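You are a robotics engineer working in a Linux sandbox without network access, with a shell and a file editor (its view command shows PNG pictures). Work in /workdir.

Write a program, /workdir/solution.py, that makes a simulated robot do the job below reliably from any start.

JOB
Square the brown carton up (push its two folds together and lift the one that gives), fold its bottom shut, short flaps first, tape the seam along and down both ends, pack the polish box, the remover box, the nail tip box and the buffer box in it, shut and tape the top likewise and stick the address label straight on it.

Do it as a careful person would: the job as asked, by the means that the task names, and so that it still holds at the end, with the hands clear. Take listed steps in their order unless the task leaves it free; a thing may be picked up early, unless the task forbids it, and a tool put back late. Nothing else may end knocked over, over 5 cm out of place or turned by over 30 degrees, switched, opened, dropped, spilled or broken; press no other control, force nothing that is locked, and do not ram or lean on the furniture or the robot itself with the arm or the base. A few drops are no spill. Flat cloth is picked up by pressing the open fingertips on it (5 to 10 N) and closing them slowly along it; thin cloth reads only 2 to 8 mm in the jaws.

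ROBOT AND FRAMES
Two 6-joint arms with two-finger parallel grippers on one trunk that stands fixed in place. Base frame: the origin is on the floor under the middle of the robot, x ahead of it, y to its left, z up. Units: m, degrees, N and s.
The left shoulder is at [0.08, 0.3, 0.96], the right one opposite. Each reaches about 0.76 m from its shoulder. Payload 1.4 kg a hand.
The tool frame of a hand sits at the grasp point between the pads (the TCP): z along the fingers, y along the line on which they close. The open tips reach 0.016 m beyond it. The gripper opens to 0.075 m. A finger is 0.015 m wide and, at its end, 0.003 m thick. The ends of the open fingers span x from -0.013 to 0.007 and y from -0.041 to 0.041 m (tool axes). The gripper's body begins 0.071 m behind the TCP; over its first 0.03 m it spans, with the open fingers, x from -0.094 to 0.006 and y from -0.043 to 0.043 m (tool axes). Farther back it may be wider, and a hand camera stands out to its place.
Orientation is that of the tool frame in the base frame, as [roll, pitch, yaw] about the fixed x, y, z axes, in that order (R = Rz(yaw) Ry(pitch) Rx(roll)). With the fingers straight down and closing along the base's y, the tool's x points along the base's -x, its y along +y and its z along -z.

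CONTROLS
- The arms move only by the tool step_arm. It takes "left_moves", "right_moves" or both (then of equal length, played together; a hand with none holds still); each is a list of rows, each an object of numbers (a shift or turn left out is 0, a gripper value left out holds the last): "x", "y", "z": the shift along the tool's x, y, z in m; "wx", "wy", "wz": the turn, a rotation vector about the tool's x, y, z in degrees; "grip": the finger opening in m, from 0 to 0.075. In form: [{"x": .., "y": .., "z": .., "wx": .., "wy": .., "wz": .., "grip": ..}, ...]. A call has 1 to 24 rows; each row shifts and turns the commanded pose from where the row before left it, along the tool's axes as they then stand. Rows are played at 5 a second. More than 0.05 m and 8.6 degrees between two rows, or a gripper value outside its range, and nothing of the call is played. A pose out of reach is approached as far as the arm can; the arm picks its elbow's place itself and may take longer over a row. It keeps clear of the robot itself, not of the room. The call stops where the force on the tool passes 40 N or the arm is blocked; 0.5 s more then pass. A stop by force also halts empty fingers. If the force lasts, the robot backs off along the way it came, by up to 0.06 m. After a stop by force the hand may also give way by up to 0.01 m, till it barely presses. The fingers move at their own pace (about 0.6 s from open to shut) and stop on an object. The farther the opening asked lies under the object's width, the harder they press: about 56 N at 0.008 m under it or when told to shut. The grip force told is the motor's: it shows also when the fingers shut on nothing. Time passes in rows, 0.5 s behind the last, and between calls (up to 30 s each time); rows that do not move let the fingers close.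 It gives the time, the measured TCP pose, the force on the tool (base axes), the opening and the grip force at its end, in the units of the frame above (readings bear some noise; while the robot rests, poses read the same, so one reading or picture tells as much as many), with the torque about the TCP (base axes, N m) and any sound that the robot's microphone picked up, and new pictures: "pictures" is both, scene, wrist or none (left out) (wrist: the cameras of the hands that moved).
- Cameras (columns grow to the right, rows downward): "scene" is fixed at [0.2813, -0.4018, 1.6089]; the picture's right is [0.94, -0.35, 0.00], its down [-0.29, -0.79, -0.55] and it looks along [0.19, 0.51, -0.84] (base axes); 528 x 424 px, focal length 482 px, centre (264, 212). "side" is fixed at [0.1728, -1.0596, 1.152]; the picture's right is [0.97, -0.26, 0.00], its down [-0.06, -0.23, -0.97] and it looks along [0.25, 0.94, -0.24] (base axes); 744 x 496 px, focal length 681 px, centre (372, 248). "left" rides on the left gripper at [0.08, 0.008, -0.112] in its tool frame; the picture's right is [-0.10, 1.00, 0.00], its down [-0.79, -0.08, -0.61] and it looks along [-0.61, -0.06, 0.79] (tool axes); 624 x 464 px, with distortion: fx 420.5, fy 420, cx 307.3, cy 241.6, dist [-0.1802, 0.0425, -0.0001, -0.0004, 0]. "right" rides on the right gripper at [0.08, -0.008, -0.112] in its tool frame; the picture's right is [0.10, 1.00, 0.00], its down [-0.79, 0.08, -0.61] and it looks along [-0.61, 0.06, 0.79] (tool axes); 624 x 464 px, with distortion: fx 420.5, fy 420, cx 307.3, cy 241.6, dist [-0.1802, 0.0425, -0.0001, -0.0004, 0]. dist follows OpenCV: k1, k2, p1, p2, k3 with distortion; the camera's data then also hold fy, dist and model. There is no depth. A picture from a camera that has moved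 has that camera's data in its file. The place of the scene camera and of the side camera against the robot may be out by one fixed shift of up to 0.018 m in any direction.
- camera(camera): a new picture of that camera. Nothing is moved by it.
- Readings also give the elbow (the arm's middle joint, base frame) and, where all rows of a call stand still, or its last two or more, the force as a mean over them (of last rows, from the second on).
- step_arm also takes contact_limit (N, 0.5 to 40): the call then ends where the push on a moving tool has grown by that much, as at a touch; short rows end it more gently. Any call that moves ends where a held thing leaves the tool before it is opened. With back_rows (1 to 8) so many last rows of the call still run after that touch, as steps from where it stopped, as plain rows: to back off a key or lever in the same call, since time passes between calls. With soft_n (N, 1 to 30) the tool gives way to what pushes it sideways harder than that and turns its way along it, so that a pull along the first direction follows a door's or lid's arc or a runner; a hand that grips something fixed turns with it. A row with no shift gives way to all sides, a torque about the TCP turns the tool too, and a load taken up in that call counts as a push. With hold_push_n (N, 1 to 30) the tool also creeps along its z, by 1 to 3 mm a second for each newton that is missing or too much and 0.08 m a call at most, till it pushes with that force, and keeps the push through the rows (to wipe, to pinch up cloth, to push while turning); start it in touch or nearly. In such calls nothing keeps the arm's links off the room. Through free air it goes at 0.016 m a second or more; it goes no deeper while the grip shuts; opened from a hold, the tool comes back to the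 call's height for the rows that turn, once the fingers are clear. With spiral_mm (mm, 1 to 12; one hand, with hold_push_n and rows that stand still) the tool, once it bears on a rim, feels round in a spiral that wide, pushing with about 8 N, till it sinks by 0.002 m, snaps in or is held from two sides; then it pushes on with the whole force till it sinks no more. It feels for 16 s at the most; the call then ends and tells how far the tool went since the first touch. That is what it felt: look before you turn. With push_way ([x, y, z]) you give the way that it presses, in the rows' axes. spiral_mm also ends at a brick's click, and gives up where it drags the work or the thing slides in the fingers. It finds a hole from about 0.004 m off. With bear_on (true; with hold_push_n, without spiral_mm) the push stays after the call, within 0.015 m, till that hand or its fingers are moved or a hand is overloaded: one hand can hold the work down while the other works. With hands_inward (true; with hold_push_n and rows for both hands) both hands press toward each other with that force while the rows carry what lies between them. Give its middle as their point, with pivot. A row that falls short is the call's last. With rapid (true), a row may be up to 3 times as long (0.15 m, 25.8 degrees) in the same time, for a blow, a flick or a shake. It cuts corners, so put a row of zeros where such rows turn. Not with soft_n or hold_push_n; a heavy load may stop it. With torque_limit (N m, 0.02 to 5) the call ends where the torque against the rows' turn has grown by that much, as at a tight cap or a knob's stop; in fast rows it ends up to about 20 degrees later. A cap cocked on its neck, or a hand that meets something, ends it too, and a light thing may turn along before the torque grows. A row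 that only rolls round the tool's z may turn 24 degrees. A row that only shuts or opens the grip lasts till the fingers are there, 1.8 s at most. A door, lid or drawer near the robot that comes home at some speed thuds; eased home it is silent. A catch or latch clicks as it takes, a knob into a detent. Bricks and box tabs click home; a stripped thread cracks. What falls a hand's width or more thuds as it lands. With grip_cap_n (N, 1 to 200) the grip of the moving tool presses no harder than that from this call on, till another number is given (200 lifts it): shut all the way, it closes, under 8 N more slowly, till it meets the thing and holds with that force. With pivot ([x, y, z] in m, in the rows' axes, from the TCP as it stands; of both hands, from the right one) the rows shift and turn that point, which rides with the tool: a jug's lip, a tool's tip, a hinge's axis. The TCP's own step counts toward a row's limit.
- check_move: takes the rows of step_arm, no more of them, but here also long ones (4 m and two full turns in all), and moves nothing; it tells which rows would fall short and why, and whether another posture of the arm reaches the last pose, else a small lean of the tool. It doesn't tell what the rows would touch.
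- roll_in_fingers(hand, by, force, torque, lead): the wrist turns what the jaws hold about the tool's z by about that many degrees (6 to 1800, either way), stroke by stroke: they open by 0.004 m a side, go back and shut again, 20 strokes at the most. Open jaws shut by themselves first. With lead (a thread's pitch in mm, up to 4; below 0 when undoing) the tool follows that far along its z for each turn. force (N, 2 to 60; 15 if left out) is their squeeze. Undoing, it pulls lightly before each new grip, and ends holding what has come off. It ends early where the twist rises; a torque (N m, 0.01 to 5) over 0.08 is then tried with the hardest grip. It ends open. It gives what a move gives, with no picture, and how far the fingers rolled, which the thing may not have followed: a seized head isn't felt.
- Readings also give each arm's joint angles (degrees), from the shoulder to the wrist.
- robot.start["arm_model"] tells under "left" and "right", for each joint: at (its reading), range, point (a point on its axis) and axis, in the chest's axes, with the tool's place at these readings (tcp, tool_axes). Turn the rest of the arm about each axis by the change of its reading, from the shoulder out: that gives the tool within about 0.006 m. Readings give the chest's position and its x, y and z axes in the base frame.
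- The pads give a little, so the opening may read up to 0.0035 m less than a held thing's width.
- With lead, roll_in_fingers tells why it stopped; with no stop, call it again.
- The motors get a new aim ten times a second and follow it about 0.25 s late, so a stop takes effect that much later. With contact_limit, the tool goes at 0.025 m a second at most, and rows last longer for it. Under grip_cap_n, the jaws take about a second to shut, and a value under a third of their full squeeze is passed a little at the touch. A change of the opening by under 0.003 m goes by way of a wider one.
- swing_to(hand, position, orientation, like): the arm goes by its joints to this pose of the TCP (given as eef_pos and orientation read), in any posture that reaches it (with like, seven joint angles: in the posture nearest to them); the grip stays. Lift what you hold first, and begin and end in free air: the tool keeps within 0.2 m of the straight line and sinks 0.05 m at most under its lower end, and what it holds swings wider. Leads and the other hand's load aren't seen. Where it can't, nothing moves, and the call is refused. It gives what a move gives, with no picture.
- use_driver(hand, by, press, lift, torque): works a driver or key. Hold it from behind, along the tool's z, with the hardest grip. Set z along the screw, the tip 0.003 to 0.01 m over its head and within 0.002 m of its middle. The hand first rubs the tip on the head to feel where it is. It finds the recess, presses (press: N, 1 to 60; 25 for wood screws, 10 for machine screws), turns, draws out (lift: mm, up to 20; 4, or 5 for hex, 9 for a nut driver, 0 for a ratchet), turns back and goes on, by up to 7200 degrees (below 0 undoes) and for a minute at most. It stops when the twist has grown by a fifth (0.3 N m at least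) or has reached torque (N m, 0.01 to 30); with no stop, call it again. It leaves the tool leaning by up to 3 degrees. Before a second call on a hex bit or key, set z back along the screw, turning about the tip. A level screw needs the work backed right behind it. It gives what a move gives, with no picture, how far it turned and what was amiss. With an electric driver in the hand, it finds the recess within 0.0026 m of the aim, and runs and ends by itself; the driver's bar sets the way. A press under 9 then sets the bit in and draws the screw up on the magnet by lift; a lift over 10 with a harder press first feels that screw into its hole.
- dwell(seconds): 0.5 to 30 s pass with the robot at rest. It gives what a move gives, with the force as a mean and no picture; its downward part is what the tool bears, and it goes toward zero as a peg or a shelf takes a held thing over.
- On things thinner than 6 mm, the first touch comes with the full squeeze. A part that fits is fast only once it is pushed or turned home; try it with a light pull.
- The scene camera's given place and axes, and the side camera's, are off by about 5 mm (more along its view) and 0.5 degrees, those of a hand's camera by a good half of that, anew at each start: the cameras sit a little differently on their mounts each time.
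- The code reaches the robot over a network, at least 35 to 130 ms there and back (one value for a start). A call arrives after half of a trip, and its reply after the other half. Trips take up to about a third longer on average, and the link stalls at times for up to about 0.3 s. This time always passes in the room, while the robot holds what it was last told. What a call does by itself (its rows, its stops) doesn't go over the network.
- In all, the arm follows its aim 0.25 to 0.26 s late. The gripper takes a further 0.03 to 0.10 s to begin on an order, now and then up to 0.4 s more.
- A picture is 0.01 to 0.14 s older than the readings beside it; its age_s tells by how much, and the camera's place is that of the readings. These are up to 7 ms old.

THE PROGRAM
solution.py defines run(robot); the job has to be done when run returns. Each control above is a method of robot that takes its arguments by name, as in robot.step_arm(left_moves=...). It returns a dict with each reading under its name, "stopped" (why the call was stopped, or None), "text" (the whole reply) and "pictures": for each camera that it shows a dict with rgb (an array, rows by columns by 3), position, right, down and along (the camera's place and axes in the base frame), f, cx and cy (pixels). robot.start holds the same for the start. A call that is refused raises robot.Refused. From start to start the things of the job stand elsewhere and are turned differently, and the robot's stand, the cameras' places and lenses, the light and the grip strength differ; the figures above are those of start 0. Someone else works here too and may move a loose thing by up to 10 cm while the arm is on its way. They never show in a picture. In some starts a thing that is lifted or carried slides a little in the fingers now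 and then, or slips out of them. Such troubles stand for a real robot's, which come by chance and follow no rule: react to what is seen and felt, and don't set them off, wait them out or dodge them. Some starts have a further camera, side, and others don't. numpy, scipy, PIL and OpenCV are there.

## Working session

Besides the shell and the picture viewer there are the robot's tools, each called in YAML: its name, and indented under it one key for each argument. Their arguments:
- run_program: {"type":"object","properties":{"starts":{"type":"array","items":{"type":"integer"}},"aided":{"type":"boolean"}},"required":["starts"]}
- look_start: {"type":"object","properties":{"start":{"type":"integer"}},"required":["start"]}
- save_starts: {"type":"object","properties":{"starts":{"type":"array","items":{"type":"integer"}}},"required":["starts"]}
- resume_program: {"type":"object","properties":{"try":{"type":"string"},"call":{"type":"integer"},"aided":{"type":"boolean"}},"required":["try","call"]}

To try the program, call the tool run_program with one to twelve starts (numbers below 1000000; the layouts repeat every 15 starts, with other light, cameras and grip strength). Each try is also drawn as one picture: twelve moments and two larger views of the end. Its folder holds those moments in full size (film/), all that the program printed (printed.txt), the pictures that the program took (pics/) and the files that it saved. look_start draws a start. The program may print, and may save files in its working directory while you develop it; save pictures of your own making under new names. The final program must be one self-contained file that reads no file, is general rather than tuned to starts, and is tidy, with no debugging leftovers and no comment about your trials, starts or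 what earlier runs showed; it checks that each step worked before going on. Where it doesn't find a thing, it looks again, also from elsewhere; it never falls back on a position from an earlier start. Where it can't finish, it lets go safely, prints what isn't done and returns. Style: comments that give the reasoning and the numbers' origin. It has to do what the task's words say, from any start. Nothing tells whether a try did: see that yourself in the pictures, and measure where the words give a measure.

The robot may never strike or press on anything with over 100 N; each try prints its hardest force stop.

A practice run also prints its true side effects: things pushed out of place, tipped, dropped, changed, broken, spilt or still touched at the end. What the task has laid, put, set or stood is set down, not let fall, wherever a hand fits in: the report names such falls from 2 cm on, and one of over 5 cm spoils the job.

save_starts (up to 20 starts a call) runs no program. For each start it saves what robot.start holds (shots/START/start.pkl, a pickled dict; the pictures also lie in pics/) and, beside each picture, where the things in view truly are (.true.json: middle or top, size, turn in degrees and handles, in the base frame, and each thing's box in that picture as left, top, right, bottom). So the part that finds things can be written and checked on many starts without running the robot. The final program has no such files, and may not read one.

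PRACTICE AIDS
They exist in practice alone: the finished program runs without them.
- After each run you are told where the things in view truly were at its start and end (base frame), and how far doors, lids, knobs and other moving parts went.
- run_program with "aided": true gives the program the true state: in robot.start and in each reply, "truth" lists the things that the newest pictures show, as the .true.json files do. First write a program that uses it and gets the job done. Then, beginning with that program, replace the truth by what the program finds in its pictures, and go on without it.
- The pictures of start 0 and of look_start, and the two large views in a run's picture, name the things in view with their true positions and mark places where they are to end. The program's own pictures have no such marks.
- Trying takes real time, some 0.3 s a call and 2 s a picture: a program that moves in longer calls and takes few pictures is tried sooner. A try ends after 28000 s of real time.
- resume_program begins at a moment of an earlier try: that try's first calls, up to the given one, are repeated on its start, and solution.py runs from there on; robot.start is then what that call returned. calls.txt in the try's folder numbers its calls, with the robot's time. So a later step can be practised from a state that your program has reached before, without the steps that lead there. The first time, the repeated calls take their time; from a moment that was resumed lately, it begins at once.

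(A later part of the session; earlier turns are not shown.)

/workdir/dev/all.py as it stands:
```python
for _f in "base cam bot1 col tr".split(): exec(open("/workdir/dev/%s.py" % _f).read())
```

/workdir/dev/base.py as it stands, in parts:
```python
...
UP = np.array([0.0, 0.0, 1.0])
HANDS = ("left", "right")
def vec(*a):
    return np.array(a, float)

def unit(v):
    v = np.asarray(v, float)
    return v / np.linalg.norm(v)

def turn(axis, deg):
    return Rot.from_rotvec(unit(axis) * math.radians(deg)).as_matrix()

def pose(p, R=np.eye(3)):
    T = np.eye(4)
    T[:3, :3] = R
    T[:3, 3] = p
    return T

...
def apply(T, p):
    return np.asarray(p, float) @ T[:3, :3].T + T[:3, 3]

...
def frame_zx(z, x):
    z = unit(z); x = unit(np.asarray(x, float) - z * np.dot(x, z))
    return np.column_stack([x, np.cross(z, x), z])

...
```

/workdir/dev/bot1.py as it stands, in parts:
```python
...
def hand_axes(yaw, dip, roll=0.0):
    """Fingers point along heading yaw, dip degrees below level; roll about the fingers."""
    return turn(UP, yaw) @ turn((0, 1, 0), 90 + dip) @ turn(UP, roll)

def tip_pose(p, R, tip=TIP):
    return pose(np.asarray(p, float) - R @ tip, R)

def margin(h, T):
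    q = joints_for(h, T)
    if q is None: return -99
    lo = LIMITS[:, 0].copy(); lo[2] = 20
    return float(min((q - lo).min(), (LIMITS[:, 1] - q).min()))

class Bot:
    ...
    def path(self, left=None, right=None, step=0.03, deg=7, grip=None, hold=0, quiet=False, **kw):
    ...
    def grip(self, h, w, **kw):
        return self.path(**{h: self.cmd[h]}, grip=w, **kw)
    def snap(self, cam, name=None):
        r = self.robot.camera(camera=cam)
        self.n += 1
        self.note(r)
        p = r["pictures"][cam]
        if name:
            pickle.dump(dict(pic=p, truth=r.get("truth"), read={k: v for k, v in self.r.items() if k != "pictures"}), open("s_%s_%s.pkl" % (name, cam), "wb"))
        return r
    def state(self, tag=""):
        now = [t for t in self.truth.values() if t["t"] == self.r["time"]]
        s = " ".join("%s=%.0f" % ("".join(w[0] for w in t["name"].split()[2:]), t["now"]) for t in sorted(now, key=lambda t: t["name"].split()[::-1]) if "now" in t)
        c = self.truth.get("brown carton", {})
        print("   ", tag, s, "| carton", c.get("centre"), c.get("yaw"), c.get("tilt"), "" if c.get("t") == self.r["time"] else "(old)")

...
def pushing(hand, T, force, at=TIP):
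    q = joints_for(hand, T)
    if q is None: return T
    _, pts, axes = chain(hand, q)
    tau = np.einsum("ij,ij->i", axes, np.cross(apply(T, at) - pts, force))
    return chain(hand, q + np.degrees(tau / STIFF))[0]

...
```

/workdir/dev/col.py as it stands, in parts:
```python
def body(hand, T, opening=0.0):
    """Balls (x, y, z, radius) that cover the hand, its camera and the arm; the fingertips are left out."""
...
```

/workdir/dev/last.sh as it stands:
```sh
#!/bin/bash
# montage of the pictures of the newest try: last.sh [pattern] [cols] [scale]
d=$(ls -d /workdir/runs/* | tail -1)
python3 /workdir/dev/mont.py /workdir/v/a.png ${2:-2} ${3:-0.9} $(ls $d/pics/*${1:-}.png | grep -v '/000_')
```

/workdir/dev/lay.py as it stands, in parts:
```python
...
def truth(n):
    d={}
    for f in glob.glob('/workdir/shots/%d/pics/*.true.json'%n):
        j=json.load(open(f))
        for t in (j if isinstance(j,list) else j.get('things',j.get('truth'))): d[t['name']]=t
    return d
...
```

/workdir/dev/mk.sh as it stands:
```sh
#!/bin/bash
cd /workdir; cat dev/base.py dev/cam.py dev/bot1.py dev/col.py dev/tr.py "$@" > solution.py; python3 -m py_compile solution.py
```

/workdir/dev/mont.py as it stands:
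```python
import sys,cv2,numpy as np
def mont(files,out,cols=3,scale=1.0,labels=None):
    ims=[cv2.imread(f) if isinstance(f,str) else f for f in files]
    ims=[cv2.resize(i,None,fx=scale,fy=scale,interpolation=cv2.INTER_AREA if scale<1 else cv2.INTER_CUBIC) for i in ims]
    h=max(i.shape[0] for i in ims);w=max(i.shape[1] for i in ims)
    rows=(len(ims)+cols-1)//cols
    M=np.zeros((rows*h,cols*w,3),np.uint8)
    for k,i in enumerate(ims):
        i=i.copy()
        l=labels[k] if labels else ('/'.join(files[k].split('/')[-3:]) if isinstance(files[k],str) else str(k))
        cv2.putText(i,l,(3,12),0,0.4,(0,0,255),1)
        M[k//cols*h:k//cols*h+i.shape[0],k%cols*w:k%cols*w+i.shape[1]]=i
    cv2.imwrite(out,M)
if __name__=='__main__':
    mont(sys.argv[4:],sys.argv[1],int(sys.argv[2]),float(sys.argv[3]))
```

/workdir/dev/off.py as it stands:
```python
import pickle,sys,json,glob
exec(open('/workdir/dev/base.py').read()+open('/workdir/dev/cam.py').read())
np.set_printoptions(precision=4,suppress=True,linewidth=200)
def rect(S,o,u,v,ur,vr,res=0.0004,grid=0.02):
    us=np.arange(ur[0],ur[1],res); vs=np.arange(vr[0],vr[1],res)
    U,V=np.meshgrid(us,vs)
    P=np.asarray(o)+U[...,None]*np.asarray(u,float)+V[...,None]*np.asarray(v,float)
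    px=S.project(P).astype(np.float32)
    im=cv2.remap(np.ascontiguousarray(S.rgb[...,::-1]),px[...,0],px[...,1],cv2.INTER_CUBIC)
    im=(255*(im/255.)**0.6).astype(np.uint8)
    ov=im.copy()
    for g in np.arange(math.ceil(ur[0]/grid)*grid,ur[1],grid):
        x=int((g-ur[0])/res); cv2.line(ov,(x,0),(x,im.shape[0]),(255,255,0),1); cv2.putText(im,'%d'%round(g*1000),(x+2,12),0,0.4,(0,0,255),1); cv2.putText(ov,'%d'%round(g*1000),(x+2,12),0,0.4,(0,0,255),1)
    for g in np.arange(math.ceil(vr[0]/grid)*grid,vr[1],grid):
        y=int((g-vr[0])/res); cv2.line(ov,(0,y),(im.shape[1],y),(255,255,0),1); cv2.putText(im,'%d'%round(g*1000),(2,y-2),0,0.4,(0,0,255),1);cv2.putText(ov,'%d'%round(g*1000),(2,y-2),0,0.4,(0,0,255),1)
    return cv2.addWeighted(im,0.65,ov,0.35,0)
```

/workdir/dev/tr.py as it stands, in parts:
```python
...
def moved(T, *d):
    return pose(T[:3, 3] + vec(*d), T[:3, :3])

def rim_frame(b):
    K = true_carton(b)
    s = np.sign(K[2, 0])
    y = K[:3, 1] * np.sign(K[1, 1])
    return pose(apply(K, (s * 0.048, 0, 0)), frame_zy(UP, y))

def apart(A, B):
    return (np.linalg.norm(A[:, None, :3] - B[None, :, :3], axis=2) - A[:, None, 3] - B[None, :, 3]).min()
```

resume_program:
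  try: "030_start0"
  call: 70
  aided: true

```text
start 0: the program ran to its end; ended at 144 s after 10 calls; force stops 0; side effects: none; picture: runs/032_start0/film.png
truly, at the start (base frame, m): brown carton middle [0.474, 0.01, 0.742], turned -90.0 degrees; polish box middle [0.404, 0.431, 0.763], turned -95.0 degrees; brown carton inside top [0.432, 0.01, 0.818], turned -90.0 degrees; remover box middle [0.486, 0.424, 0.765], turned -95.0 degrees; nail tip box middle [0.394, 0.309, 0.757], turned -95.0 degrees; buffer box middle [0.476, 0.302, 0.759], turned -95.0 degrees; address label middle [0.59, 0.341, 0.821], turned -95.0 degrees; brown carton front bottom flap middle [0.388, 0.01, 0.742], turned to 0.0 degrees (shut 90.0, open 0.0); brown carton left bottom flap middle [0.392, 0.04, 0.748], turned to 0.0 degrees (shut 90.0, open 0.0); brown carton back bottom flap middle [0.388, -0.14, 0.751], turned to 0.0 degrees (shut 90.0, open 0.0); brown carton right bottom flap middle [0.392, -0.17, 0.744], turned to -0.0 degrees (shut 90.0, open 0.0); brown carton left wall middle [0.474, 0.04, 0.748], turned to 2.0 degrees (shut 90.0, open 0.0); brown carton back wall middle [0.475, -0.14, 0.751], turned to 178.0 degrees (shut 90.0, open 0.0); brown carton right wall middle [0.475, -0.17, 0.744], turned to 2.0 degrees (shut 90.0, open 0.0); green work board middle [0.524, 0.366, 0.743], turned -95.0 degrees; brown carton left top flap middle [0.557, 0.04, 0.748], turned to 0.0 degrees (shut 90.0, open 0.0)
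truly, at the end (base frame, m): brown carton middle [0.432, -0.069, 0.864], turned -111.0 degrees; polish box middle [0.404, 0.431, 0.763], turned -95.0 degrees; brown carton inside top [0.503, -0.096, 0.906], turned -111.0 degrees; remover box middle [0.486, 0.424, 0.765], turned -95.0 degrees; nail tip box middle [0.394, 0.309, 0.757], turned -95.0 degrees; buffer box middle [0.476, 0.302, 0.759], turned -95.0 degrees; address label middle [0.59, 0.341, 0.821], turned -95.0 degrees; brown carton back bottom flap middle [0.551, -0.118, 0.941], turned to 41.0 degrees (shut 90.0, open 0.0); brown carton front bottom flap middle [0.432, -0.069, 0.95], turned to 1.0 degrees (shut 90.0, open 0.0); brown carton left bottom flap middle [0.526, -0.033, 0.907], turned to 92.3 degrees (shut 90.0, open 0.0); brown carton right bottom flap middle [0.479, -0.162, 0.907], turned to 91.4 degrees (shut 90.0, open 0.0); brown carton back wall middle [0.574, -0.126, 0.864], turned to 91.4 degrees (shut 90.0, open 0.0); brown carton left wall middle [0.541, 0.002, 0.864], turned to 88.6 degrees (shut 90.0, open 0.0); brown carton right wall middle [0.465, -0.198, 0.864], turned to 88.6 degrees (shut 90.0, open 0.0); brown carton back top flap middle [0.574, -0.126, 0.778], turned to 0.8 degrees (shut 90.0, open 0.0); brown carton front top flap middle [0.431, -0.069, 0.778], turned to -0.2 degrees (shut 90.0, open 0.0)
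truly, parts that move: brown carton front bottom flap turns from 90 (shut) to 0 (open) degrees: 0 at the start, 0 to 11 on the way, 1 at the end; brown carton left bottom flap turns from 90 (shut) to 0 (open) degrees: 0 at the start, 0 to 166.6 on the way, 92.3 at the end; brown carton back bottom flap turns from 90 (shut) to 0 (open) degrees: 0 at the start, 0 to 42.9 on the way, 41 at the end; brown carton right bottom flap turns from 90 (shut) to 0 (open) degrees: -0 at the start, -0 to 169.5 on the way, 91.4 at the end; brown carton left wall turns from 90 (shut) to 0 (open) degrees: 2 at the start, 2 to 91.7 on the way, 88.6 at the end; brown carton back wall turns from 90 (shut) to 0 (open) degrees: 178 at the start, 88.3 to 178 on the way, 91.4 at the end; brown carton right wall turns from 90 (shut) to 0 (open) degrees: 2 at the start, 2 to 91.7 on the way, 88.6 at the end; brown carton left top flap turns from 90 (shut) to 0 (open) degrees: 0 at the start, 0 to 0 on the way, 0 at the end
[[ 0.9962  0.0873  0.      0.453 ]
 [-0.0873  0.9962  0.     -0.0736]
 [ 0.      0.      1.      0.912 ]
 [ 0.      0.      0.      1.    ]]
  apart 0.040
  apart 0.093
    at bbf=6 fbf=3 lbf=97 rbf=97 btf=0 ftf=1 ltf=0 bw=93 lw=87 rw=87 | carton [0.368, -0.065, 0.864] -95.0 90 
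  apart 0.044
    at 30 [-5.92, 1.84, 0.85] [6.38, -0.63, 1.64] bbf=28 fbf=11 lbf=92 rbf=92 btf=0 ftf=1 rtf=-0 bw=88 lw=92 rw=92 | carton [0.38, -0.064, 0.864] -102.0 90 
  apart 0.026
    at 60 [-8.19, 1.45, 2.79] [7.5, -1.57, 4.05] bbf=43 fbf=10 lbf=92 rbf=92 btf=5 ftf=-1 ltf=0 bw=88 lw=92 rw=92 | carton [0.39, -0.065, 0.864] -103.0 90 
  apart 0.028
    at 90 [-0.76, 0.04, 1.15] [0.55, -0.03, 1.04] bbf=41 fbf=1 lbf=92 rbf=92 btf=1 ftf=-1 rtf=-0 bw=90 lw=90 rw=90 | carton [0.429, -0.07, 0.864] -106.0 90 
  apart 0.033
    at 91 [-2.33, 0.84, 4.63] [2.79, -0.18, 1.46] bbf=41 fbf=1 lbf=92 rbf=91 btf=1 ftf=-0 rtf=-0 bw=91 lw=89 rw=89 | carton [0.428, -0.07, 0.864] -108.0 90 
  apart 0.023
    rel bbf=41 fbf=1 lbf=92 rbf=91 btf=1 ftf=-0 bw=91 lw=89 rw=89 | carton [0.432, -0.069, 0.864] -111.0 90 
[[ 0.9319  0.3628  0.      0.503 ]
 [-0.3628  0.9319  0.     -0.0977]
 [ 0.      0.      1.      0.9119]
 [ 0.      0.      0.      1.    ]]
```

```bash
cd /workdir; bash dev/last.sh side
```

```text
(no output)
```

View /workdir/v/a.png

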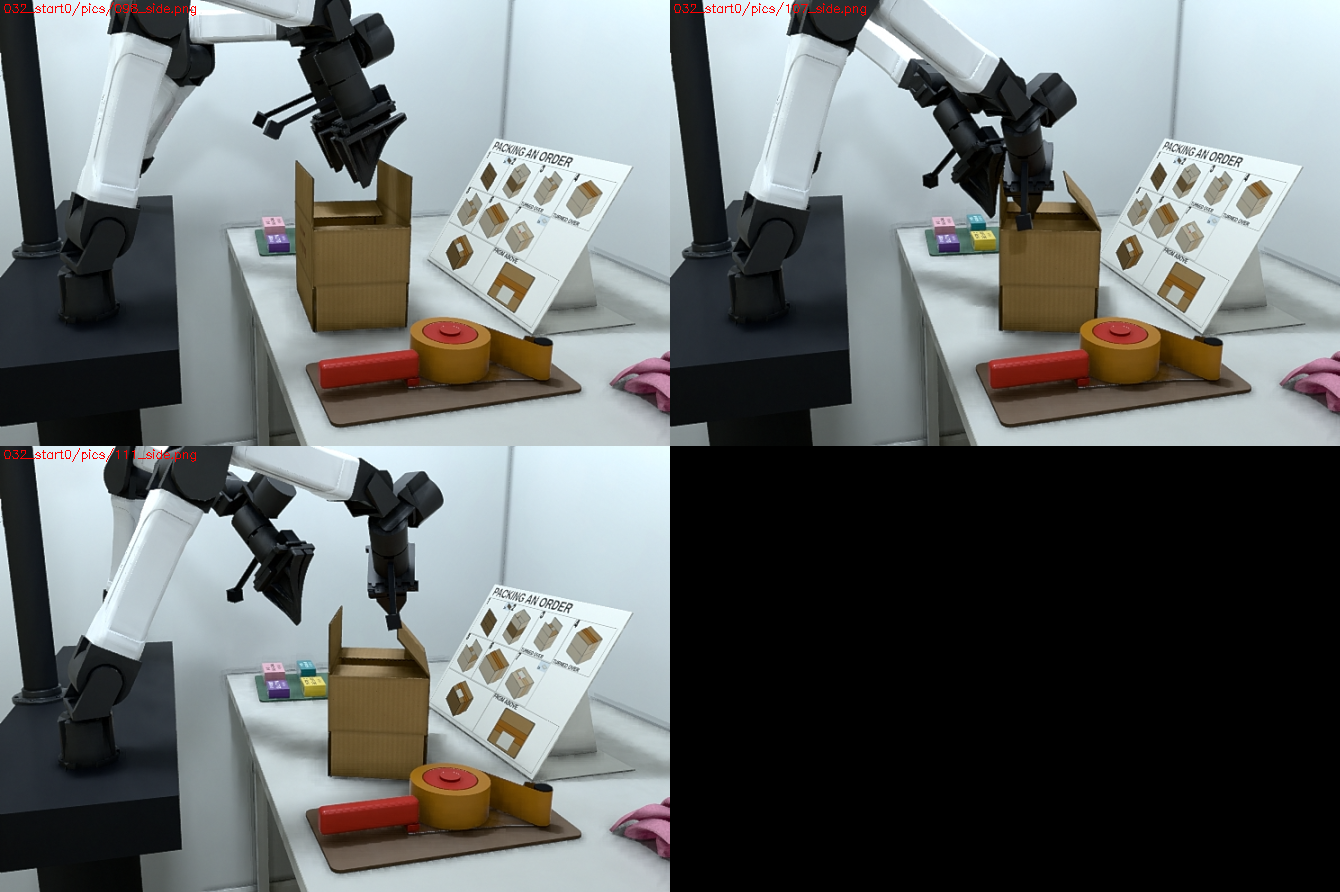

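```bash
cd /workdir; cat > dev/gun.py <<'E'

ROLLER = vec(0.235, -0.032, 0)
def gun_pose(p, heading, phi):
    d = turn(UP, heading)[:, 0]
    g = -(math.cos(math.radians(phi)) * UP + math.sin(math.radians(phi)) * d)
    return tip_pose(p, frame_zx(np.cross(UP, d), g), ROLLER)
GUN = np.array([(x, 0, 0, 0.019) for x in (-0.045, -0.015, 0.015, 0.045)] + [(0.142 + 0.04 * math.cos(a), 0.029 + 0.04 * math.sin(a), z, 0.014) for a in np.arange(8) * math.pi / 4 for z in (-0.016, 0.016)]
               + [(x, y, -0.024, 0.006) for x, y in ((0.08, -0.012), (0.12, -0.02), (0.16, -0.028), (0.2, -0.034))] + [(0.235, -0.032, z, 0.013) for z in (-0.016, 0, 0.016)])
def gun_balls(G):
    return np.column_stack([apply(G, GUN[:, :3]), GUN[:, 3]])
E
sed -i 's/col tr"/col tr gun"/' dev/all.py; sed -i 's#dev/tr.py#dev/tr.py dev/gun.py#' dev/mk.sh
cat > /tmp/s1.py <<'E'
exec(open("dev/all.py").read())
import itertools, sys
for c in ((0.42,-0.06,0.915),(0.42,-0.06,0.84),(0.45,-0.15,0.915),(0.3,-0.1,0.915)):
  for psi in (-100,-90,-75,-60,-35):
    c=vec(*c); d=turn(UP,psi)[:,0]
    res=[]
    for al in (-15,-30,-45,-60,-75):
        H=pose((0.0,0,0),hand_axes(0,al))
        Gs=[gun_pose(c+d*s+UP*z,psi,ph) for s,z,ph in ((-0.121,-0.055,10),(-0.121,0,10),(-0.095,0.012,25),(0.11,0.012,40),(0.121,-0.055,50))]
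        m=min(margin("right",G@H) for G in Gs)
        if m<10: continue
        RB=np.vstack([np.vstack([body("right",G@H,0.022),gun_balls(G)]) for G in Gs[:3]])
        for s,yaw,dip in itertools.product((-0.04,-0.02,0.02,0.06),range(-110,1,10),(15,25,35)):
            if abs(math.sin(math.radians(yaw-psi+90)))<0.3: continue
            T=tip_pose(c+d*s,hand_axes(yaw,dip))
            ml=margin("left",T)
            if ml<10: continue
            res.append((round(apart(body("left",T,0.05),RB),3),al,s,yaw,dip,int(m),int(ml)))
    res.sort(reverse=True); print(c,psi,[tuple(map(float,r)) for r in res[:3]])
E
python3 /tmp/s1.py
python3 - <<'E'
exec(open("/workdir/dev/lay.py").read().split("if __name__")[0]) if False else None
E
sed -n 1,30p dev/lay.py
```

```text
[ 0.42  -0.06   0.915] -100 [(0.019, -75.0, 0.06, -30.0, 15.0, 18.0, 48.0), (-0.002, -75.0, 0.06, -40.0, 15.0, 18.0, 45.0), (-0.007, -75.0, -0.02, -60.0, 15.0, 18.0, 41.0)]
[ 0.42  -0.06   0.915] -90 [(0.019, -75.0, 0.06, -20.0, 15.0, 27.0, 49.0), (0.007, -60.0, 0.06, -20.0, 15.0, 31.0, 49.0), (0.006, -60.0, 0.02, -20.0, 15.0, 31.0, 49.0)]
[ 0.42  -0.06   0.915] -75 [(0.022, -45.0, 0.06, -30.0, 15.0, 13.0, 49.0), (0.016, -45.0, 0.02, -10.0, 15.0, 13.0, 40.0), (0.015, -45.0, 0.06, -40.0, 15.0, 13.0, 47.0)]
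[ 0.42  -0.06   0.915] -60 [(0.011, -60.0, 0.06, -20.0, 15.0, 23.0, 52.0), (0.008, -60.0, 0.02, -110.0, 35.0, 23.0, 31.0), (0.008, -60.0, 0.02, -110.0, 15.0, 23.0, 14.0)]
[ 0.42  -0.06   0.915] -35 [(0.059, -75.0, 0.06, -100.0, 15.0, 10.0, 21.0), (0.058, -75.0, 0.06, -100.0, 25.0, 10.0, 29.0), (0.051, -75.0, 0.06, -100.0, 35.0, 10.0, 35.0)]
[ 0.42 -0.06  0.84] -100 [(0.032, -45.0, 0.06, -30.0, 15.0, 18.0, 33.0), (0.026, -60.0, 0.06, -30.0, 15.0, 17.0, 33.0), (0.022, -45.0, 0.06, -40.0, 15.0, 18.0, 30.0)]
[ 0.42 -0.06  0.84] -90 [(0.019, -75.0, 0.06, -20.0, 15.0, 17.0, 40.0), (0.017, -45.0, 0.02, -20.0, 15.0, 29.0, 34.0), (0.011, -45.0, 0.06, -20.0, 15.0, 29.0, 40.0)]
[ 0.42 -0.06  0.84] -75 [(0.029, -30.0, 0.06, -20.0, 15.0, 10.0, 40.0), (0.022, -30.0, 0.06, -30.0, 15.0, 10.0, 35.0), (0.02, -30.0, 0.06, -10.0, 15.0, 10.0, 39.0)]
[ 0.42 -0.06  0.84] -60 [(0.018, -45.0, 0.06, -20.0, 15.0, 18.0, 40.0), (0.016, -45.0, 0.06, -110.0, 15.0, 18.0, 15.0), (0.016, -60.0, 0.06, -110.0, 15.0, 23.0, 15.0)]
[ 0.42 -0.06  0.84] -35 [(0.059, -75.0, 0.06, -100.0, 15.0, 15.0, 21.0), (0.058, -75.0, 0.06, -100.0, 25.0, 15.0, 29.0), (0.051, -75.0, 0.06, -100.0, 35.0, 15.0, 38.0)]
[ 0.45  -0.15   0.915] -100 [(0.028, -60.0, 0.06, -30.0, 15.0, 34.0, 58.0), (0.019, -75.0, 0.06, -30.0, 15.0, 29.0, 58.0), (0.016, -60.0, 0.06, -40.0, 15.0, 34.0, 57.0)]
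[ 0.45  -0.15   0.915] -90 [(0.033, -45.0, 0.06, -20.0, 15.0, 15.0, 47.0), (0.029, -45.0, 0.06, -30.0, 15.0, 15.0, 59.0), (0.027, -45.0, 0.06, -40.0, 15.0, 15.0, 58.0)]
[ 0.45  -0.15   0.915] -75 [(0.011, -60.0, 0.06, -40.0, 15.0, 23.0, 59.0), (-0.0, -60.0, 0.06, -40.0, 35.0, 23.0, 42.0), (0.0, -60.0, 0.02, -30.0, 15.0, 23.0, 56.0)]
[ 0.45  -0.15   0.915] -60 [(0.008, -75.0, 0.02, -110.0, 15.0, 21.0, 18.0), (0.003, -75.0, 0.06, -30.0, 15.0, 21.0, 62.0), (0.003, -75.0, 0.02, -100.0, 25.0, 21.0, 34.0)]
[ 0.45  -0.15   0.915] -35 []
[ 0.3   -0.1    0.915] -100 [(0.009, -75.0, 0.06, -30.0, 15.0, 15.0, 43.0), (0.002, -60.0, -0.02, -30.0, 15.0, 14.0, 35.0), (0.001, -60.0, 0.02, -50.0, 15.0, 14.0, 36.0)]
[ 0.3   -0.1    0.915] -90 [(0.006, -60.0, 0.06, -60.0, 15.0, 19.0, 42.0), (0.002, -60.0, 0.02, -40.0, 15.0, 19.0, 39.0), (-0.0, -60.0, 0.06, -50.0, 15.0, 19.0, 43.0)]
[ 0.3   -0.1    0.915] -75 [(0.015, -60.0, 0.06, -40.0, 15.0, 19.0, 47.0), (0.005, -60.0, 0.06, -40.0, 25.0, 19.0, 58.0), (0.002, -60.0, 0.06, -30.0, 15.0, 19.0, 46.0)]
[ 0.3   -0.1    0.915] -60 [(0.031, -60.0, 0.06, -110.0, 15.0, 17.0, 24.0), (0.031, -75.0, 0.06, -110.0, 15.0, 17.0, 24.0), (0.027, -60.0, 0.06, -110.0, 25.0, 17.0, 32.0)]
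[ 0.3   -0.1    0.915] -35 [(0.059, -75.0, 0.06, -100.0, 35.0, 10.0, 45.0), (0.059, -75.0, 0.06, -100.0, 15.0, 10.0, 31.0), (0.058, -75.0, 0.06, -100.0, 25.0, 10.0, 38.0)]
exec(open('/workdir/dev/off.py').read())
def truth(n):
    d={}
    for f in glob.glob('/workdir/shots/%d/pics/*.true.json'%n):
        j=json.load(open(f))
        for t in (j if isinstance(j,list) else j.get('things',j.get('truth'))): d[t['name']]=t
    return d
if __name__=='__main__':
    ims=[]
    for n in range(15):
        d=truth(n)
        if n<5: d={**truth(n+15),**d}
        im=np.full((330,450,3),255,np.uint8)
        def P(x,y): return (int(225-y*300),int(315-x*300))
        for k,t in d.items():
            if 'carton ' in k: continue
            c=t['centre'];s=t['size'];R=turn(UP,t.get('yaw',0))
            a,b=s[0]/2,s[1]/2
            pts=[(-a,-b),(a,-b),(a,b),(-a,b)]
            if k=='brown carton': pts=[(-.105,-.123),(.255,-.123),(.255,.123),(-.105,.123)]
            q=[P(*(vec(*c)+R@vec(u,v,0))[:2]) for u,v in pts]
            cv2.polylines(im,[np.array(q)],True,(0,0,255) if 'gun' in k else (0,120,200) if 'carton' in k else (0,0,0),1)
        for y in(-.3,.3): cv2.circle(im,P(.06,y),12,(0,0,0),1)
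        for x in (.2,.4,.6): cv2.line(im,P(x,.7),P(x,-.7),(220,220,220),1)
        cv2.line(im,P(0,0),P(1,0),(220,220,220),1)
        cv2.putText(im,str(n),(5,40),0,0.8,(0,0,0),2)
        ims.append(im)
        print(n,*[(k[:9],d[k]['centre'][:2],d[k].get('yaw')) for k in('brown carton','leaflet','red tape gun') if k in d])
    ims.append(ims[0]*0)
    cv2.imwrite('/workdir/v/a.png',np.vstack([np.hstack(ims[i:i+4]) for i in range(0,16,4)]))
```

```bash
cd /workdir; python3 dev/lay.py >/dev/null; cat > /tmp/s2.py <<'E'
__name__="x"
exec(open("dev/lay.py").read()); exec(open("dev/all.py").read())
LAY=[]
for n in range(15):
    d=truth(n); t=d["brown carton"]; R=turn(UP,t["yaw"]); c=vec(*t["centre"])
    cs=np.array([c+R@vec(u,v,0) for u in(-.105,.255) for v in(-.123,.123)])
    m=cs.mean(0); w=vec(cs[:,0].min()+0.06,m[1],0.912)
    out=[]
    for h,yaw,s in(("left",-90,1),("right",90,-1)):
        for far in (1,-1):
            out.append(max([0]+[dp for dp in range(10,80,5) if min(margin(h,tip_pose(w+vec(far*.077,s*.05,z),hand_axes(yaw,dp))) for z in(0.03,0.09))>10]))
    print(n,"flat",m[:2].round(2),t["yaw"],"xmin %.3f xmax %.3f"%(cs[:,0].min(),cs[:,0].max()),"work",w[:2].round(2),"dl %.2f dr %.2f"%(np.hypot(w[0]-.06,w[1]-.3),np.hypot(w[0]-.06,w[1]+.3)),"maxdip Lfar Lnear Rfar Rnear",out, d.get("red tape gun",{}).get("centre"), d["green work board"]["centre"][:2], d["green work board"]["yaw"])
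E
python3 /tmp/s2.py
```

```text
0 flat [ 0.47 -0.06] -90.0 xmin 0.351 xmax 0.597 work [ 0.41 -0.06] dl 0.51 dr 0.42 maxdip Lfar Lnear Rfar Rnear [45, 70, 40, 75] None [0.524, 0.366] -95.0
1 flat [ 0.5  -0.18] -88.0 xmin 0.372 xmax 0.631 work [ 0.43 -0.18] dl 0.61 dr 0.39 maxdip Lfar Lnear Rfar Rnear [25, 55, 0, 0] None [0.503, 0.196] 178.0
2 flat [ 0.53 -0.16] -90.0 xmin 0.402 xmax 0.648 work [ 0.46 -0.16] dl 0.61 dr 0.42 maxdip Lfar Lnear Rfar Rnear [20, 55, 0, 0] None [0.577, 0.262] -178.0
3 flat [ 0.34 -0.13] -78.0 xmin 0.186 xmax 0.501 work [ 0.25 -0.13] dl 0.47 dr 0.25 maxdip Lfar Lnear Rfar Rnear [65, 75, 70, 65] None [0.443, 0.219] 85.0
4 flat [ 0.48 -0.14] -72.0 xmin 0.306 xmax 0.651 work [ 0.37 -0.14] dl 0.54 dr 0.34 maxdip Lfar Lnear Rfar Rnear [45, 65, 0, 70] None [0.558, 0.302] -77.0
5 flat [ 0.47 -0.15] -98.0 xmin 0.325 xmax 0.618 work [ 0.38 -0.15] dl 0.56 dr 0.36 maxdip Lfar Lnear Rfar Rnear [40, 65, 0, 65] None [0.493, 0.183] -91.0Traceback (most recent call last):
  File "/tmp/s2.py", line 12, in <module>
    print(n,"flat",m[:2].round(2),t["yaw"],"xmin %.3f xmax %.3f"%(cs[:,0].min(),cs[:,0].max()),"work",w[:2].round(2),"dl %.2f dr %.2f"%(np.hypot(w[0]-.06,w[1]-.3),np.hypot(w[0]-.06,w[1]+.3)),"maxdip Lfar Lnear Rfar Rnear",out, d.get("red tape gun",{}).get("centre"), d["green work board"]["centre"][:2], d["green work board"]["yaw"])
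                                                                                                                                                                                                                                                                           ~^^^^^^^^^^^^^^^^^^^^
KeyError: 'green work board'
```

View /workdir/v/a.png

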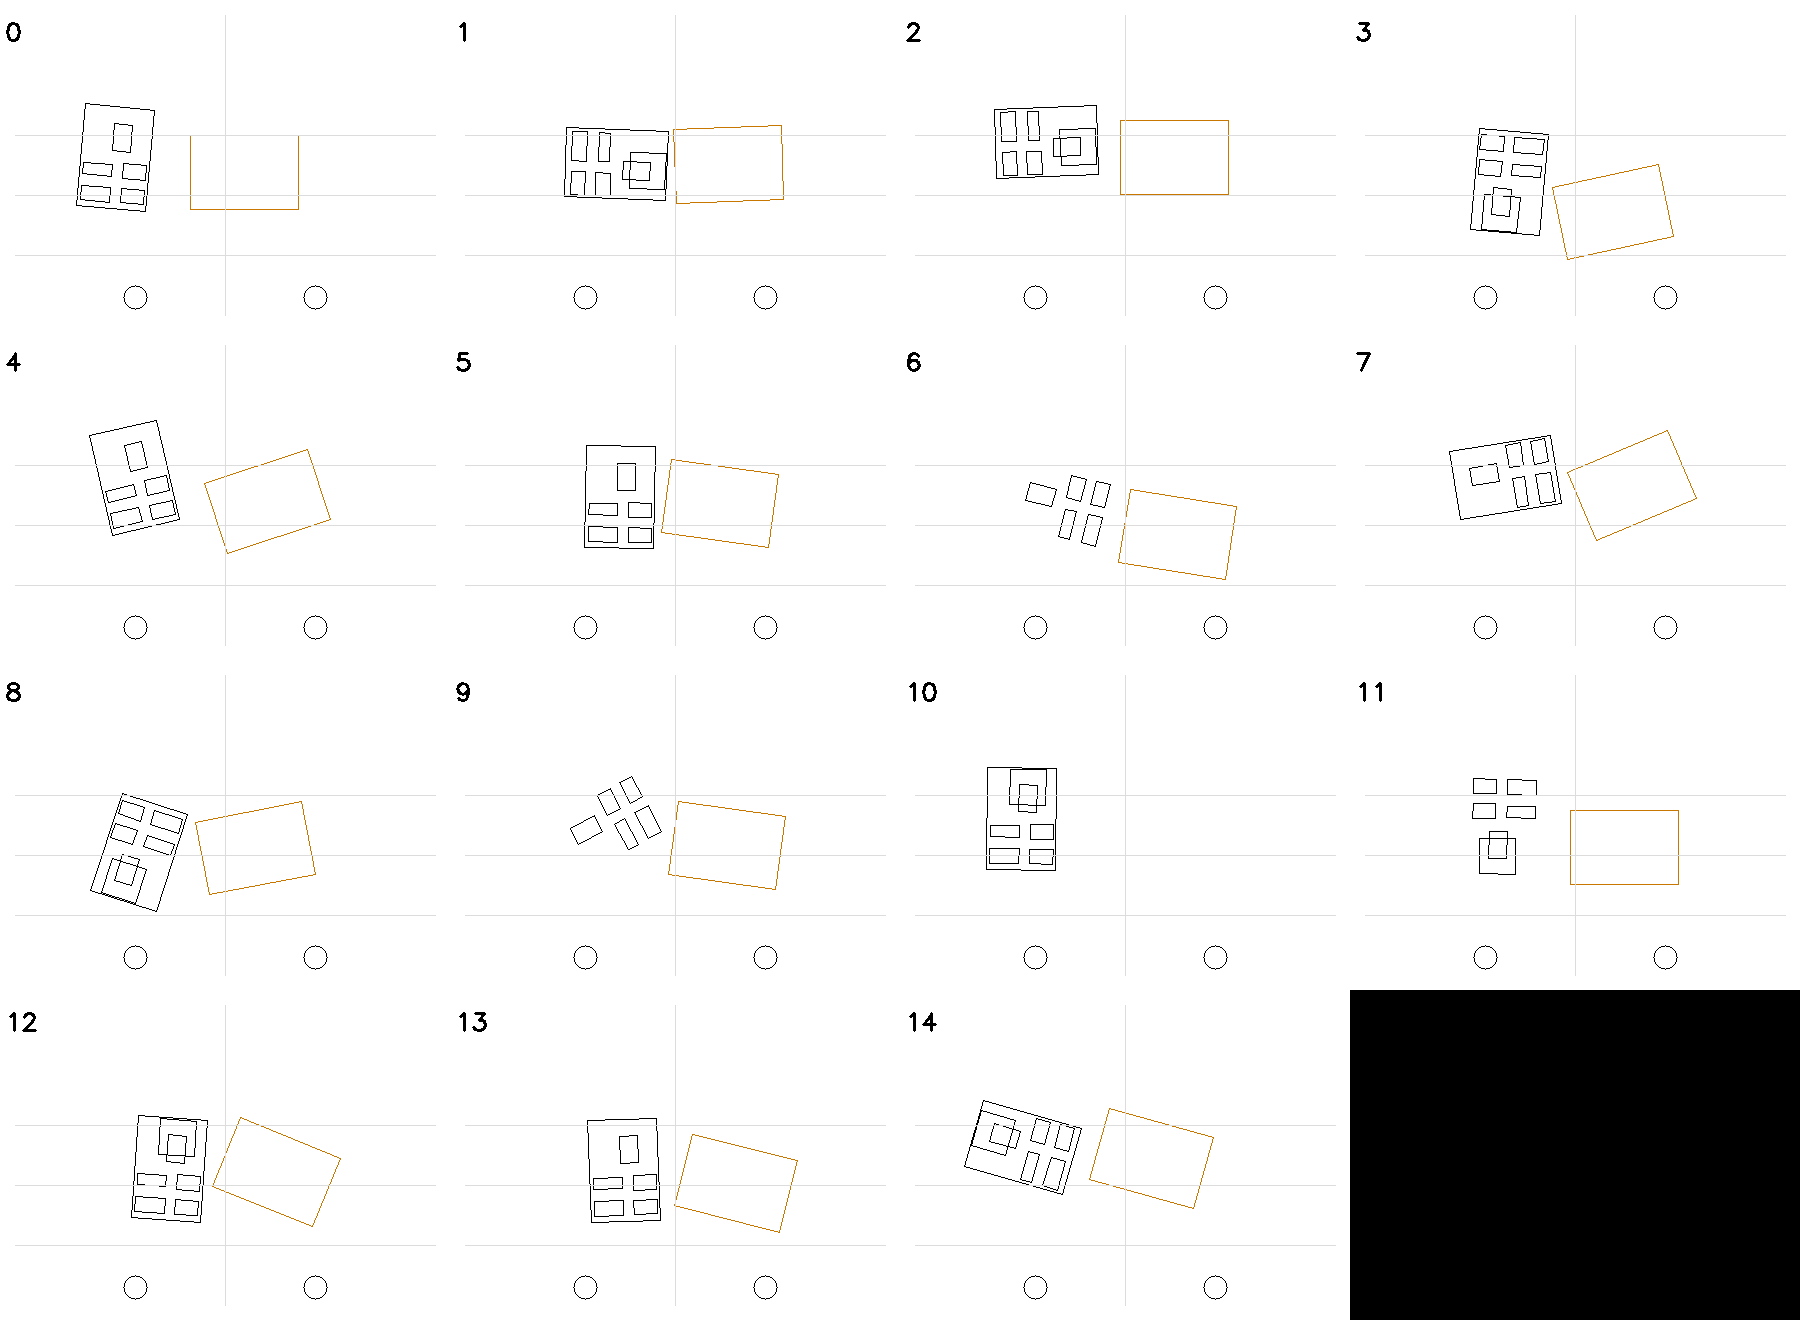

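```bash
cd /workdir; cat > dev/e7.py <<'E'

def run(robot):
    b = Bot(robot)
    C = rim_frame(b)
    def go(ws, **k): 
        if len(ws[0]) == 2: print("  apart %.3f" % min(apart(body("left", w["left"]), body("right", w["right"])) for w in ws))
        b.path(**{h: [w[h] for w in ws] for h in ws[0]}, quiet=True, **k)
    R = dict(left=hand_axes(-90, 40), right=hand_axes(90, 40))
    def pinch(C, a=0, up=0, hands=HANDS):
        return {h: C @ pose((s * 0.077, 0, up), turn(Y, -s * a)) @ tip_pose((0, -s * 0.04, 0.04), R[h]) for h, s in (("left", -1), ("right", 1)) if h in hands}
    def fold(a, f=0, r=0.055, back=0, w=0.03):
        t = math.radians(a); o = {}
        for h, s in (("left", -1), ("right", 1)):
            n = vec(s * math.cos(t), 0, math.sin(t))
            p = vec(s * (0.077 - r * math.sin(t)), -s * 0.02, r * math.cos(t)) + n * (0.002 + back)
            o[h] = pushing(h, C @ tip_pose(p, R[h] @ turn(UP, -min(a / 2, 20)), vec(0.004, -w / 2, 0.016)), -f * C[:3, :3] @ n)
        return o
    go([{"right": moved(b.cmd["right"], 0, -0.08, 0.03), "left": moved(b.cmd["left"], 0, 0, 0.04)}], grip=0.045)
    go([pinch(C, up=0.06, hands=["left"]), pinch(C, hands=["left"])], step=0.015)
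    b.grip("left", 0.0); b.state("pinched")
    C = pose((0.40, -0.06, 0.912), turn(UP, -6))
    go([pinch(C, up=0.002, hands=["left"])], step=0.01); b.state("moved")
    go([pinch(C, up=0.06, hands=["right"]), pinch(C, hands=["right"])], step=0.015)
    b.grip("right", 0.0); b.state("pinched")
    for a in (10, 20, 30):
        go([pinch(C, a)], hold=2); b.state("turned %d %s" % (a, b.r["left_wrist_torque"]))
    b.snap("side")
    go([fold(25, 1)], grip=0.03, hold=2); b.state("opened")
    prev = 25
    for top, f in ((45, 2), (65, 3), (90, 4), (91, 8)):
        go([fold(a, f) for a in np.linspace(prev, top, 4)[1:]], step=0.01, hold=3); b.state("at %d %s %s" % (top, b.r.get("left_mean force"), b.r.get("right_mean force")))
        prev = top
    b.snap("side"); robot.dwell(seconds=4); print(rim_frame(b))
    go([fold(a) for a in np.linspace(top, 45, 4)] + [fold(45, back=0.03)], step=0.012, hold=3); b.state("rel")
    b.snap("side"); print(rim_frame(b))
E
dev/mk.sh dev/e7.py; python3 - <<'E'
exec(open("dev/all.py").read())
for y in(-90,90): print((hand_axes(y,40)@turn(UP,-20))[:,1])
E
```

```text
[ 0.9397  0.2198 -0.262 ]
[-0.9397 -0.2198 -0.262 ]
```

```bash
cd /workdir; sed -i 's/turn(UP, -min(a \/ 2, 20))/turn(UP, min(a \/ 2, 20))/' dev/e7.py; dev/mk.sh dev/e7.py
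```

```text
(no output)
```

resume_program:
  try: "030_start0"
  call: 70
  aided: true

```text
start 0: the program ran to its end; ended at 159 s after 19 calls; force stops 0; side effects: order back bottom is still touched; picture: runs/033_start0/film.png
truly, at the start (base frame, m): brown carton middle [0.474, 0.01, 0.742], turned -90.0 degrees; polish box middle [0.404, 0.431, 0.763], turned -95.0 degrees; brown carton inside top [0.432, 0.01, 0.818], turned -90.0 degrees; remover box middle [0.486, 0.424, 0.765], turned -95.0 degrees; nail tip box middle [0.394, 0.309, 0.757], turned -95.0 degrees; buffer box middle [0.476, 0.302, 0.759], turned -95.0 degrees; address label middle [0.59, 0.341, 0.821], turned -95.0 degrees; brown carton front bottom flap middle [0.388, 0.01, 0.742], turned to 0.0 degrees (shut 90.0, open 0.0); brown carton left bottom flap middle [0.392, 0.04, 0.748], turned to 0.0 degrees (shut 90.0, open 0.0); brown carton back bottom flap middle [0.388, -0.14, 0.751], turned to 0.0 degrees (shut 90.0, open 0.0); brown carton right bottom flap middle [0.392, -0.17, 0.744], turned to -0.0 degrees (shut 90.0, open 0.0); brown carton left wall middle [0.474, 0.04, 0.748], turned to 2.0 degrees (shut 90.0, open 0.0); brown carton back wall middle [0.475, -0.14, 0.751], turned to 178.0 degrees (shut 90.0, open 0.0); brown carton right wall middle [0.475, -0.17, 0.744], turned to 2.0 degrees (shut 90.0, open 0.0); green work board middle [0.524, 0.366, 0.743], turned -95.0 degrees; brown carton left top flap middle [0.557, 0.04, 0.748], turned to 0.0 degrees (shut 90.0, open 0.0)
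truly, at the end (base frame, m): brown carton middle [0.297, -0.043, 0.864], turned -99.0 degrees; polish box middle [0.404, 0.431, 0.763], turned -95.0 degrees; brown carton inside top [0.372, -0.056, 0.906], turned -99.0 degrees; remover box middle [0.486, 0.424, 0.765], turned -95.0 degrees; buffer box middle [0.476, 0.302, 0.759], turned -95.0 degrees; address label middle [0.59, 0.341, 0.821], turned -95.0 degrees; brown carton back bottom flap middle [0.44, -0.073, 0.95], turned to 11.2 degrees (shut 90.0, open 0.0); brown carton front bottom flap middle [0.326, -0.048, 0.936], turned to 52.1 degrees (shut 90.0, open 0.0); brown carton left bottom flap middle [0.381, 0.009, 0.907], turned to 92.3 degrees (shut 90.0, open 0.0); brown carton right bottom flap middle [0.362, -0.127, 0.907], turned to 91.4 degrees (shut 90.0, open 0.0); brown carton back wall middle [0.447, -0.075, 0.864], turned to 92.6 degrees (shut 90.0, open 0.0); brown carton left wall middle [0.389, 0.046, 0.864], turned to 87.4 degrees (shut 90.0, open 0.0); brown carton right wall middle [0.355, -0.165, 0.864], turned to 87.4 degrees (shut 90.0, open 0.0); brown carton back top flap middle [0.447, -0.075, 0.778], turned to -0.4 degrees (shut 90.0, open 0.0); brown carton front top flap middle [0.297, -0.044, 0.778], turned to 1.2 degrees (shut 90.0, open 0.0); brown carton left top flap middle [0.389, 0.046, 0.782], turned to 0.0 degrees (shut 90.0, open 0.0)
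truly, parts that move: brown carton front bottom flap turns from 90 (shut) to 0 (open) degrees: 0 at the start, -1.7 to 90.4 on the way, 52.1 at the end; brown carton left bottom flap turns from 90 (shut) to 0 (open) degrees: 0 at the start, 0 to 99.7 on the way, 92.3 at the end; brown carton back bottom flap turns from 90 (shut) to 0 (open) degrees: 0 at the start, 0 to 30.9 on the way, 11.2 at the end; brown carton right bottom flap turns from 90 (shut) to 0 (open) degrees: -0 at the start, -0 to 100.3 on the way, 91.4 at the end; brown carton left wall turns from 90 (shut) to 0 (open) degrees: 2 at the start, 2 to 92.4 on the way, 87.4 at the end; brown carton back wall turns from 90 (shut) to 0 (open) degrees: 178 at the start, 87.6 to 178 on the way, 92.6 at the end; brown carton right wall turns from 90 (shut) to 0 (open) degrees: 2 at the start, 2 to 92.4 on the way, 87.4 at the end; brown carton left top flap turns from 90 (shut) to 0 (open) degrees: 0 at the start, 0 to 0 on the way, 0 at the end
  apart 0.168
  !! reach left [ 12.   7. -99.] None
#3 L t=130 tip [ 0.382 -0.027  0.95 ] err [ 2.  0. -2.] 0.5d F [0.4, -0.3, 1.9] w 0.0027  
    pinched bbf=0 fbf=-2 lbf=97 rbf=97 ftf=1 ltf=0 rtf=-0 bw=93 lw=87 rw=87 | carton [0.378, -0.065, 0.864] -96.0 90 
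    moved bbf=0 fbf=-2 lbf=97 rbf=97 btf=1 ftf=1 ltf=0 bw=93 lw=87 rw=87 | carton [0.325, -0.047, 0.866] -97.0 91 
#6 R t=137 tip [ 0.469 -0.109  0.951] err [-3. -1. -1.] 0.3d F [1.4, 0.0, 1.1] w 0.0026  
    pinched bbf=3 fbf=-1 lbf=95 rbf=95 btf=1 ftf=1 rtf=-0 bw=93 lw=87 rw=87 | carton [0.324, -0.046, 0.866] -97.0 91 
  apart 0.093
    turned 10 [-0.02, -0.13, -0.02] bbf=11 fbf=8 lbf=93 rbf=92 btf=1 ftf=1 rtf=-0 bw=93 lw=87 rw=87 | carton [0.323, -0.049, 0.864] -97.0 90 
  apart 0.093
    turned 20 [0.07, -0.25, 0.0] bbf=21 fbf=18 lbf=92 rbf=92 btf=1 ftf=1 rtf=-0 bw=92 lw=88 rw=88 | carton [0.324, -0.049, 0.864] -97.0 90 
  apart 0.095
    turned 30 [0.3, -0.3, -0.13] bbf=30 fbf=28 lbf=92 rbf=92 btf=1 ftf=1 rtf=-0 bw=93 lw=87 rw=87 | carton [0.323, -0.049, 0.864] -97.0 90 
  apart 0.053
    opened bbf=17 fbf=15 lbf=92 rbf=92 btf=1 ftf=0 ltf=0 bw=88 lw=92 rw=92 | carton [0.323, -0.055, 0.864] -99.0 90 
  apart 0.046
    at 45 [-5.64, 3.3, 5.19] [5.48, -2.88, 4.52] bbf=25 fbf=26 lbf=92 rbf=92 btf=1 ftf=0 ltf=0 bw=88 lw=92 rw=92 | carton [0.323, -0.055, 0.864] -99.0 90 
  apart 0.034
    at 65 [-5.29, 5.17, 10.22] [5.33, -2.99, 7.7] bbf=31 fbf=48 lbf=92 rbf=92 btf=1 ftf=0 ltf=0 bw=88 lw=92 rw=92 | carton [0.323, -0.055, 0.864] -99.0 90 
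  apart 0.033
    at 90 [-0.73, 0.21, 4.63] [2.71, -2.32, 15.11] bbf=25 fbf=88 lbf=92 rbf=92 btf=-4 ftf=8 ltf=0 bw=88 lw=92 rw=92 | carton [0.312, -0.053, 0.863] -99.0 90 
  apart 0.036
    at 91 [-0.99, 0.5, 6.92] [0.12, -3.64, 19.45] bbf=25 fbf=90 lbf=92 rbf=92 btf=-5 ftf=8 ltf=0 bw=88 lw=92 rw=92 | carton [0.311, -0.053, 0.863] -99.0 90 
[[ 0.9907  0.1358  0.      0.3875]
 [-0.1358  0.9907  0.     -0.0615]
 [ 0.      0.      1.      0.9114]
 [ 0.      0.      0.      1.    ]]
  apart 0.030
    rel bbf=11 fbf=52 lbf=92 rbf=91 btf=-0 ftf=1 bw=93 lw=87 rw=87 | carton [0.297, -0.043, 0.864] -99.0 90 
[[ 0.9832  0.1823  0.      0.3719]
 [-0.1823  0.9832  0.     -0.0591]
 [ 0.      0.      1.      0.9119]
 [ 0.      0.      0.      1.    ]]
```

```bash
cd /workdir; bash dev/last.sh side
```

```text
(no output)
```

View /workdir/v/a.png

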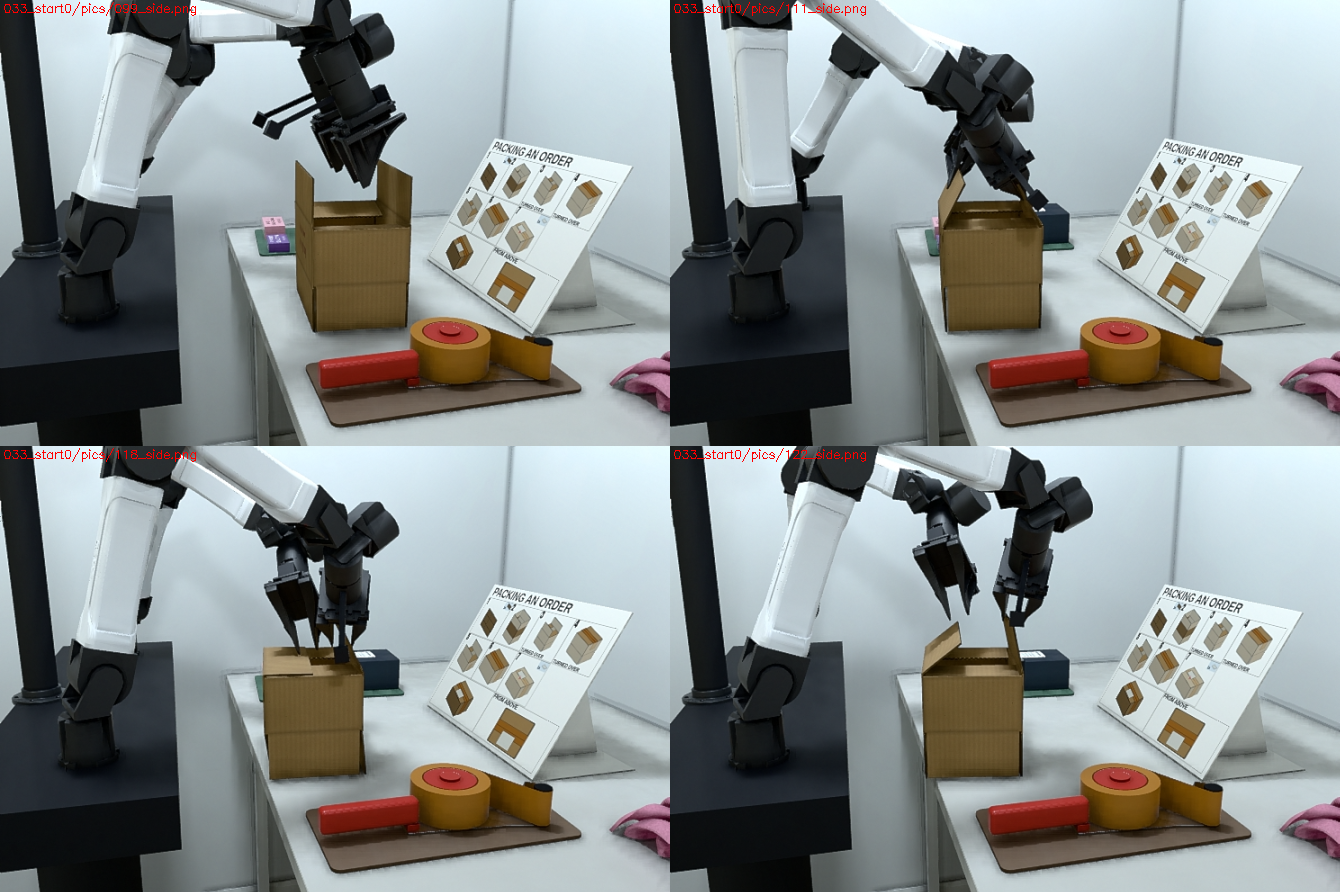

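```bash
cd /workdir; grep -n "" runs/033_start0/calls.txt | sed -n 72,84p; cat > dev/e10.py <<'E'

def run(robot):
    b = Bot(robot)
    def go(ws, **k): 
        if len(ws[0]) == 2: print("  apart %.3f" % min(apart(body("left", w["left"]), body("right", w["right"])) for w in ws))
        b.path(**{h: [w[h] for w in ws] for h in ws[0]}, quiet=True, **k)
    R = dict(left=hand_axes(-90, 40), right=hand_axes(90, 40))
    def pinch(C, a=0, up=0, hands=HANDS):
        return {h: C @ pose((s * 0.077, 0, up), turn(Y, -s * a)) @ tip_pose((0, -s * 0.04, 0.04), R[h]) for h, s in (("left", -1), ("right", 1)) if h in hands}
    def fold(x, z, lean, f=0, w=0.04):
        o = {}
        for h, s in (("left", -1), ("right", 1)):
            n = unit((s * z, 0, x))
            o[h] = pushing(h, C @ tip_pose((s * (0.077 - x), -s * 0.04, z), turn(Y, -s * max(lean, 0)) @ R[h] @ turn(UP, max(-lean, 0)), vec(0.004, -w / 2, 0.016)), -f * C[:3, :3] @ n)
        return o
    C = pose((0.40, -0.06, 0.912), turn(UP, -6))
    b.cmd = pinch(C, 30)
    go([pinch(C, 50)], hold=10); b.state("turned")
    go([fold(0.04, 0.04, 25, 5)], grip=0.04, hold=2); b.state("opened")
    for a in ((0.048, 0.038, -10, 6.5), (0.052, 0.025, -20, 6.5), (0.052, 0.002, -20, 7)):
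        go([fold(*a)], step=0.01, hold=3); b.state("at %s %s %s" % (a, b.r.get("left_mean force"), b.r.get("right_mean force")))
    b.snap("side"); robot.dwell(seconds=4); print(rim_frame(b))
    go([fold(0.05, 0.03, -20, 1), fold(0.035, 0.07, -20)], step=0.012, hold=3); b.state("rel")
    b.snap("side"); print(rim_frame(b))
E
dev/mk.sh dev/e10.py
```

```text
72:72 129.1 s step_arm
73:73 130.1 s step_arm
74:74 131.8 s step_arm
75:75 136.0 s step_arm
76:76 137.3 s step_arm
77:77 138.7 s step_arm
78:78 140.1 s step_arm
79:79 141.4 s step_arm
80:80 141.5 s camera
81:81 143.6 s step_arm
82:82 145.4 s step_arm
83:83 147.2 s step_arm
84:84 149.1 s step_arm
```

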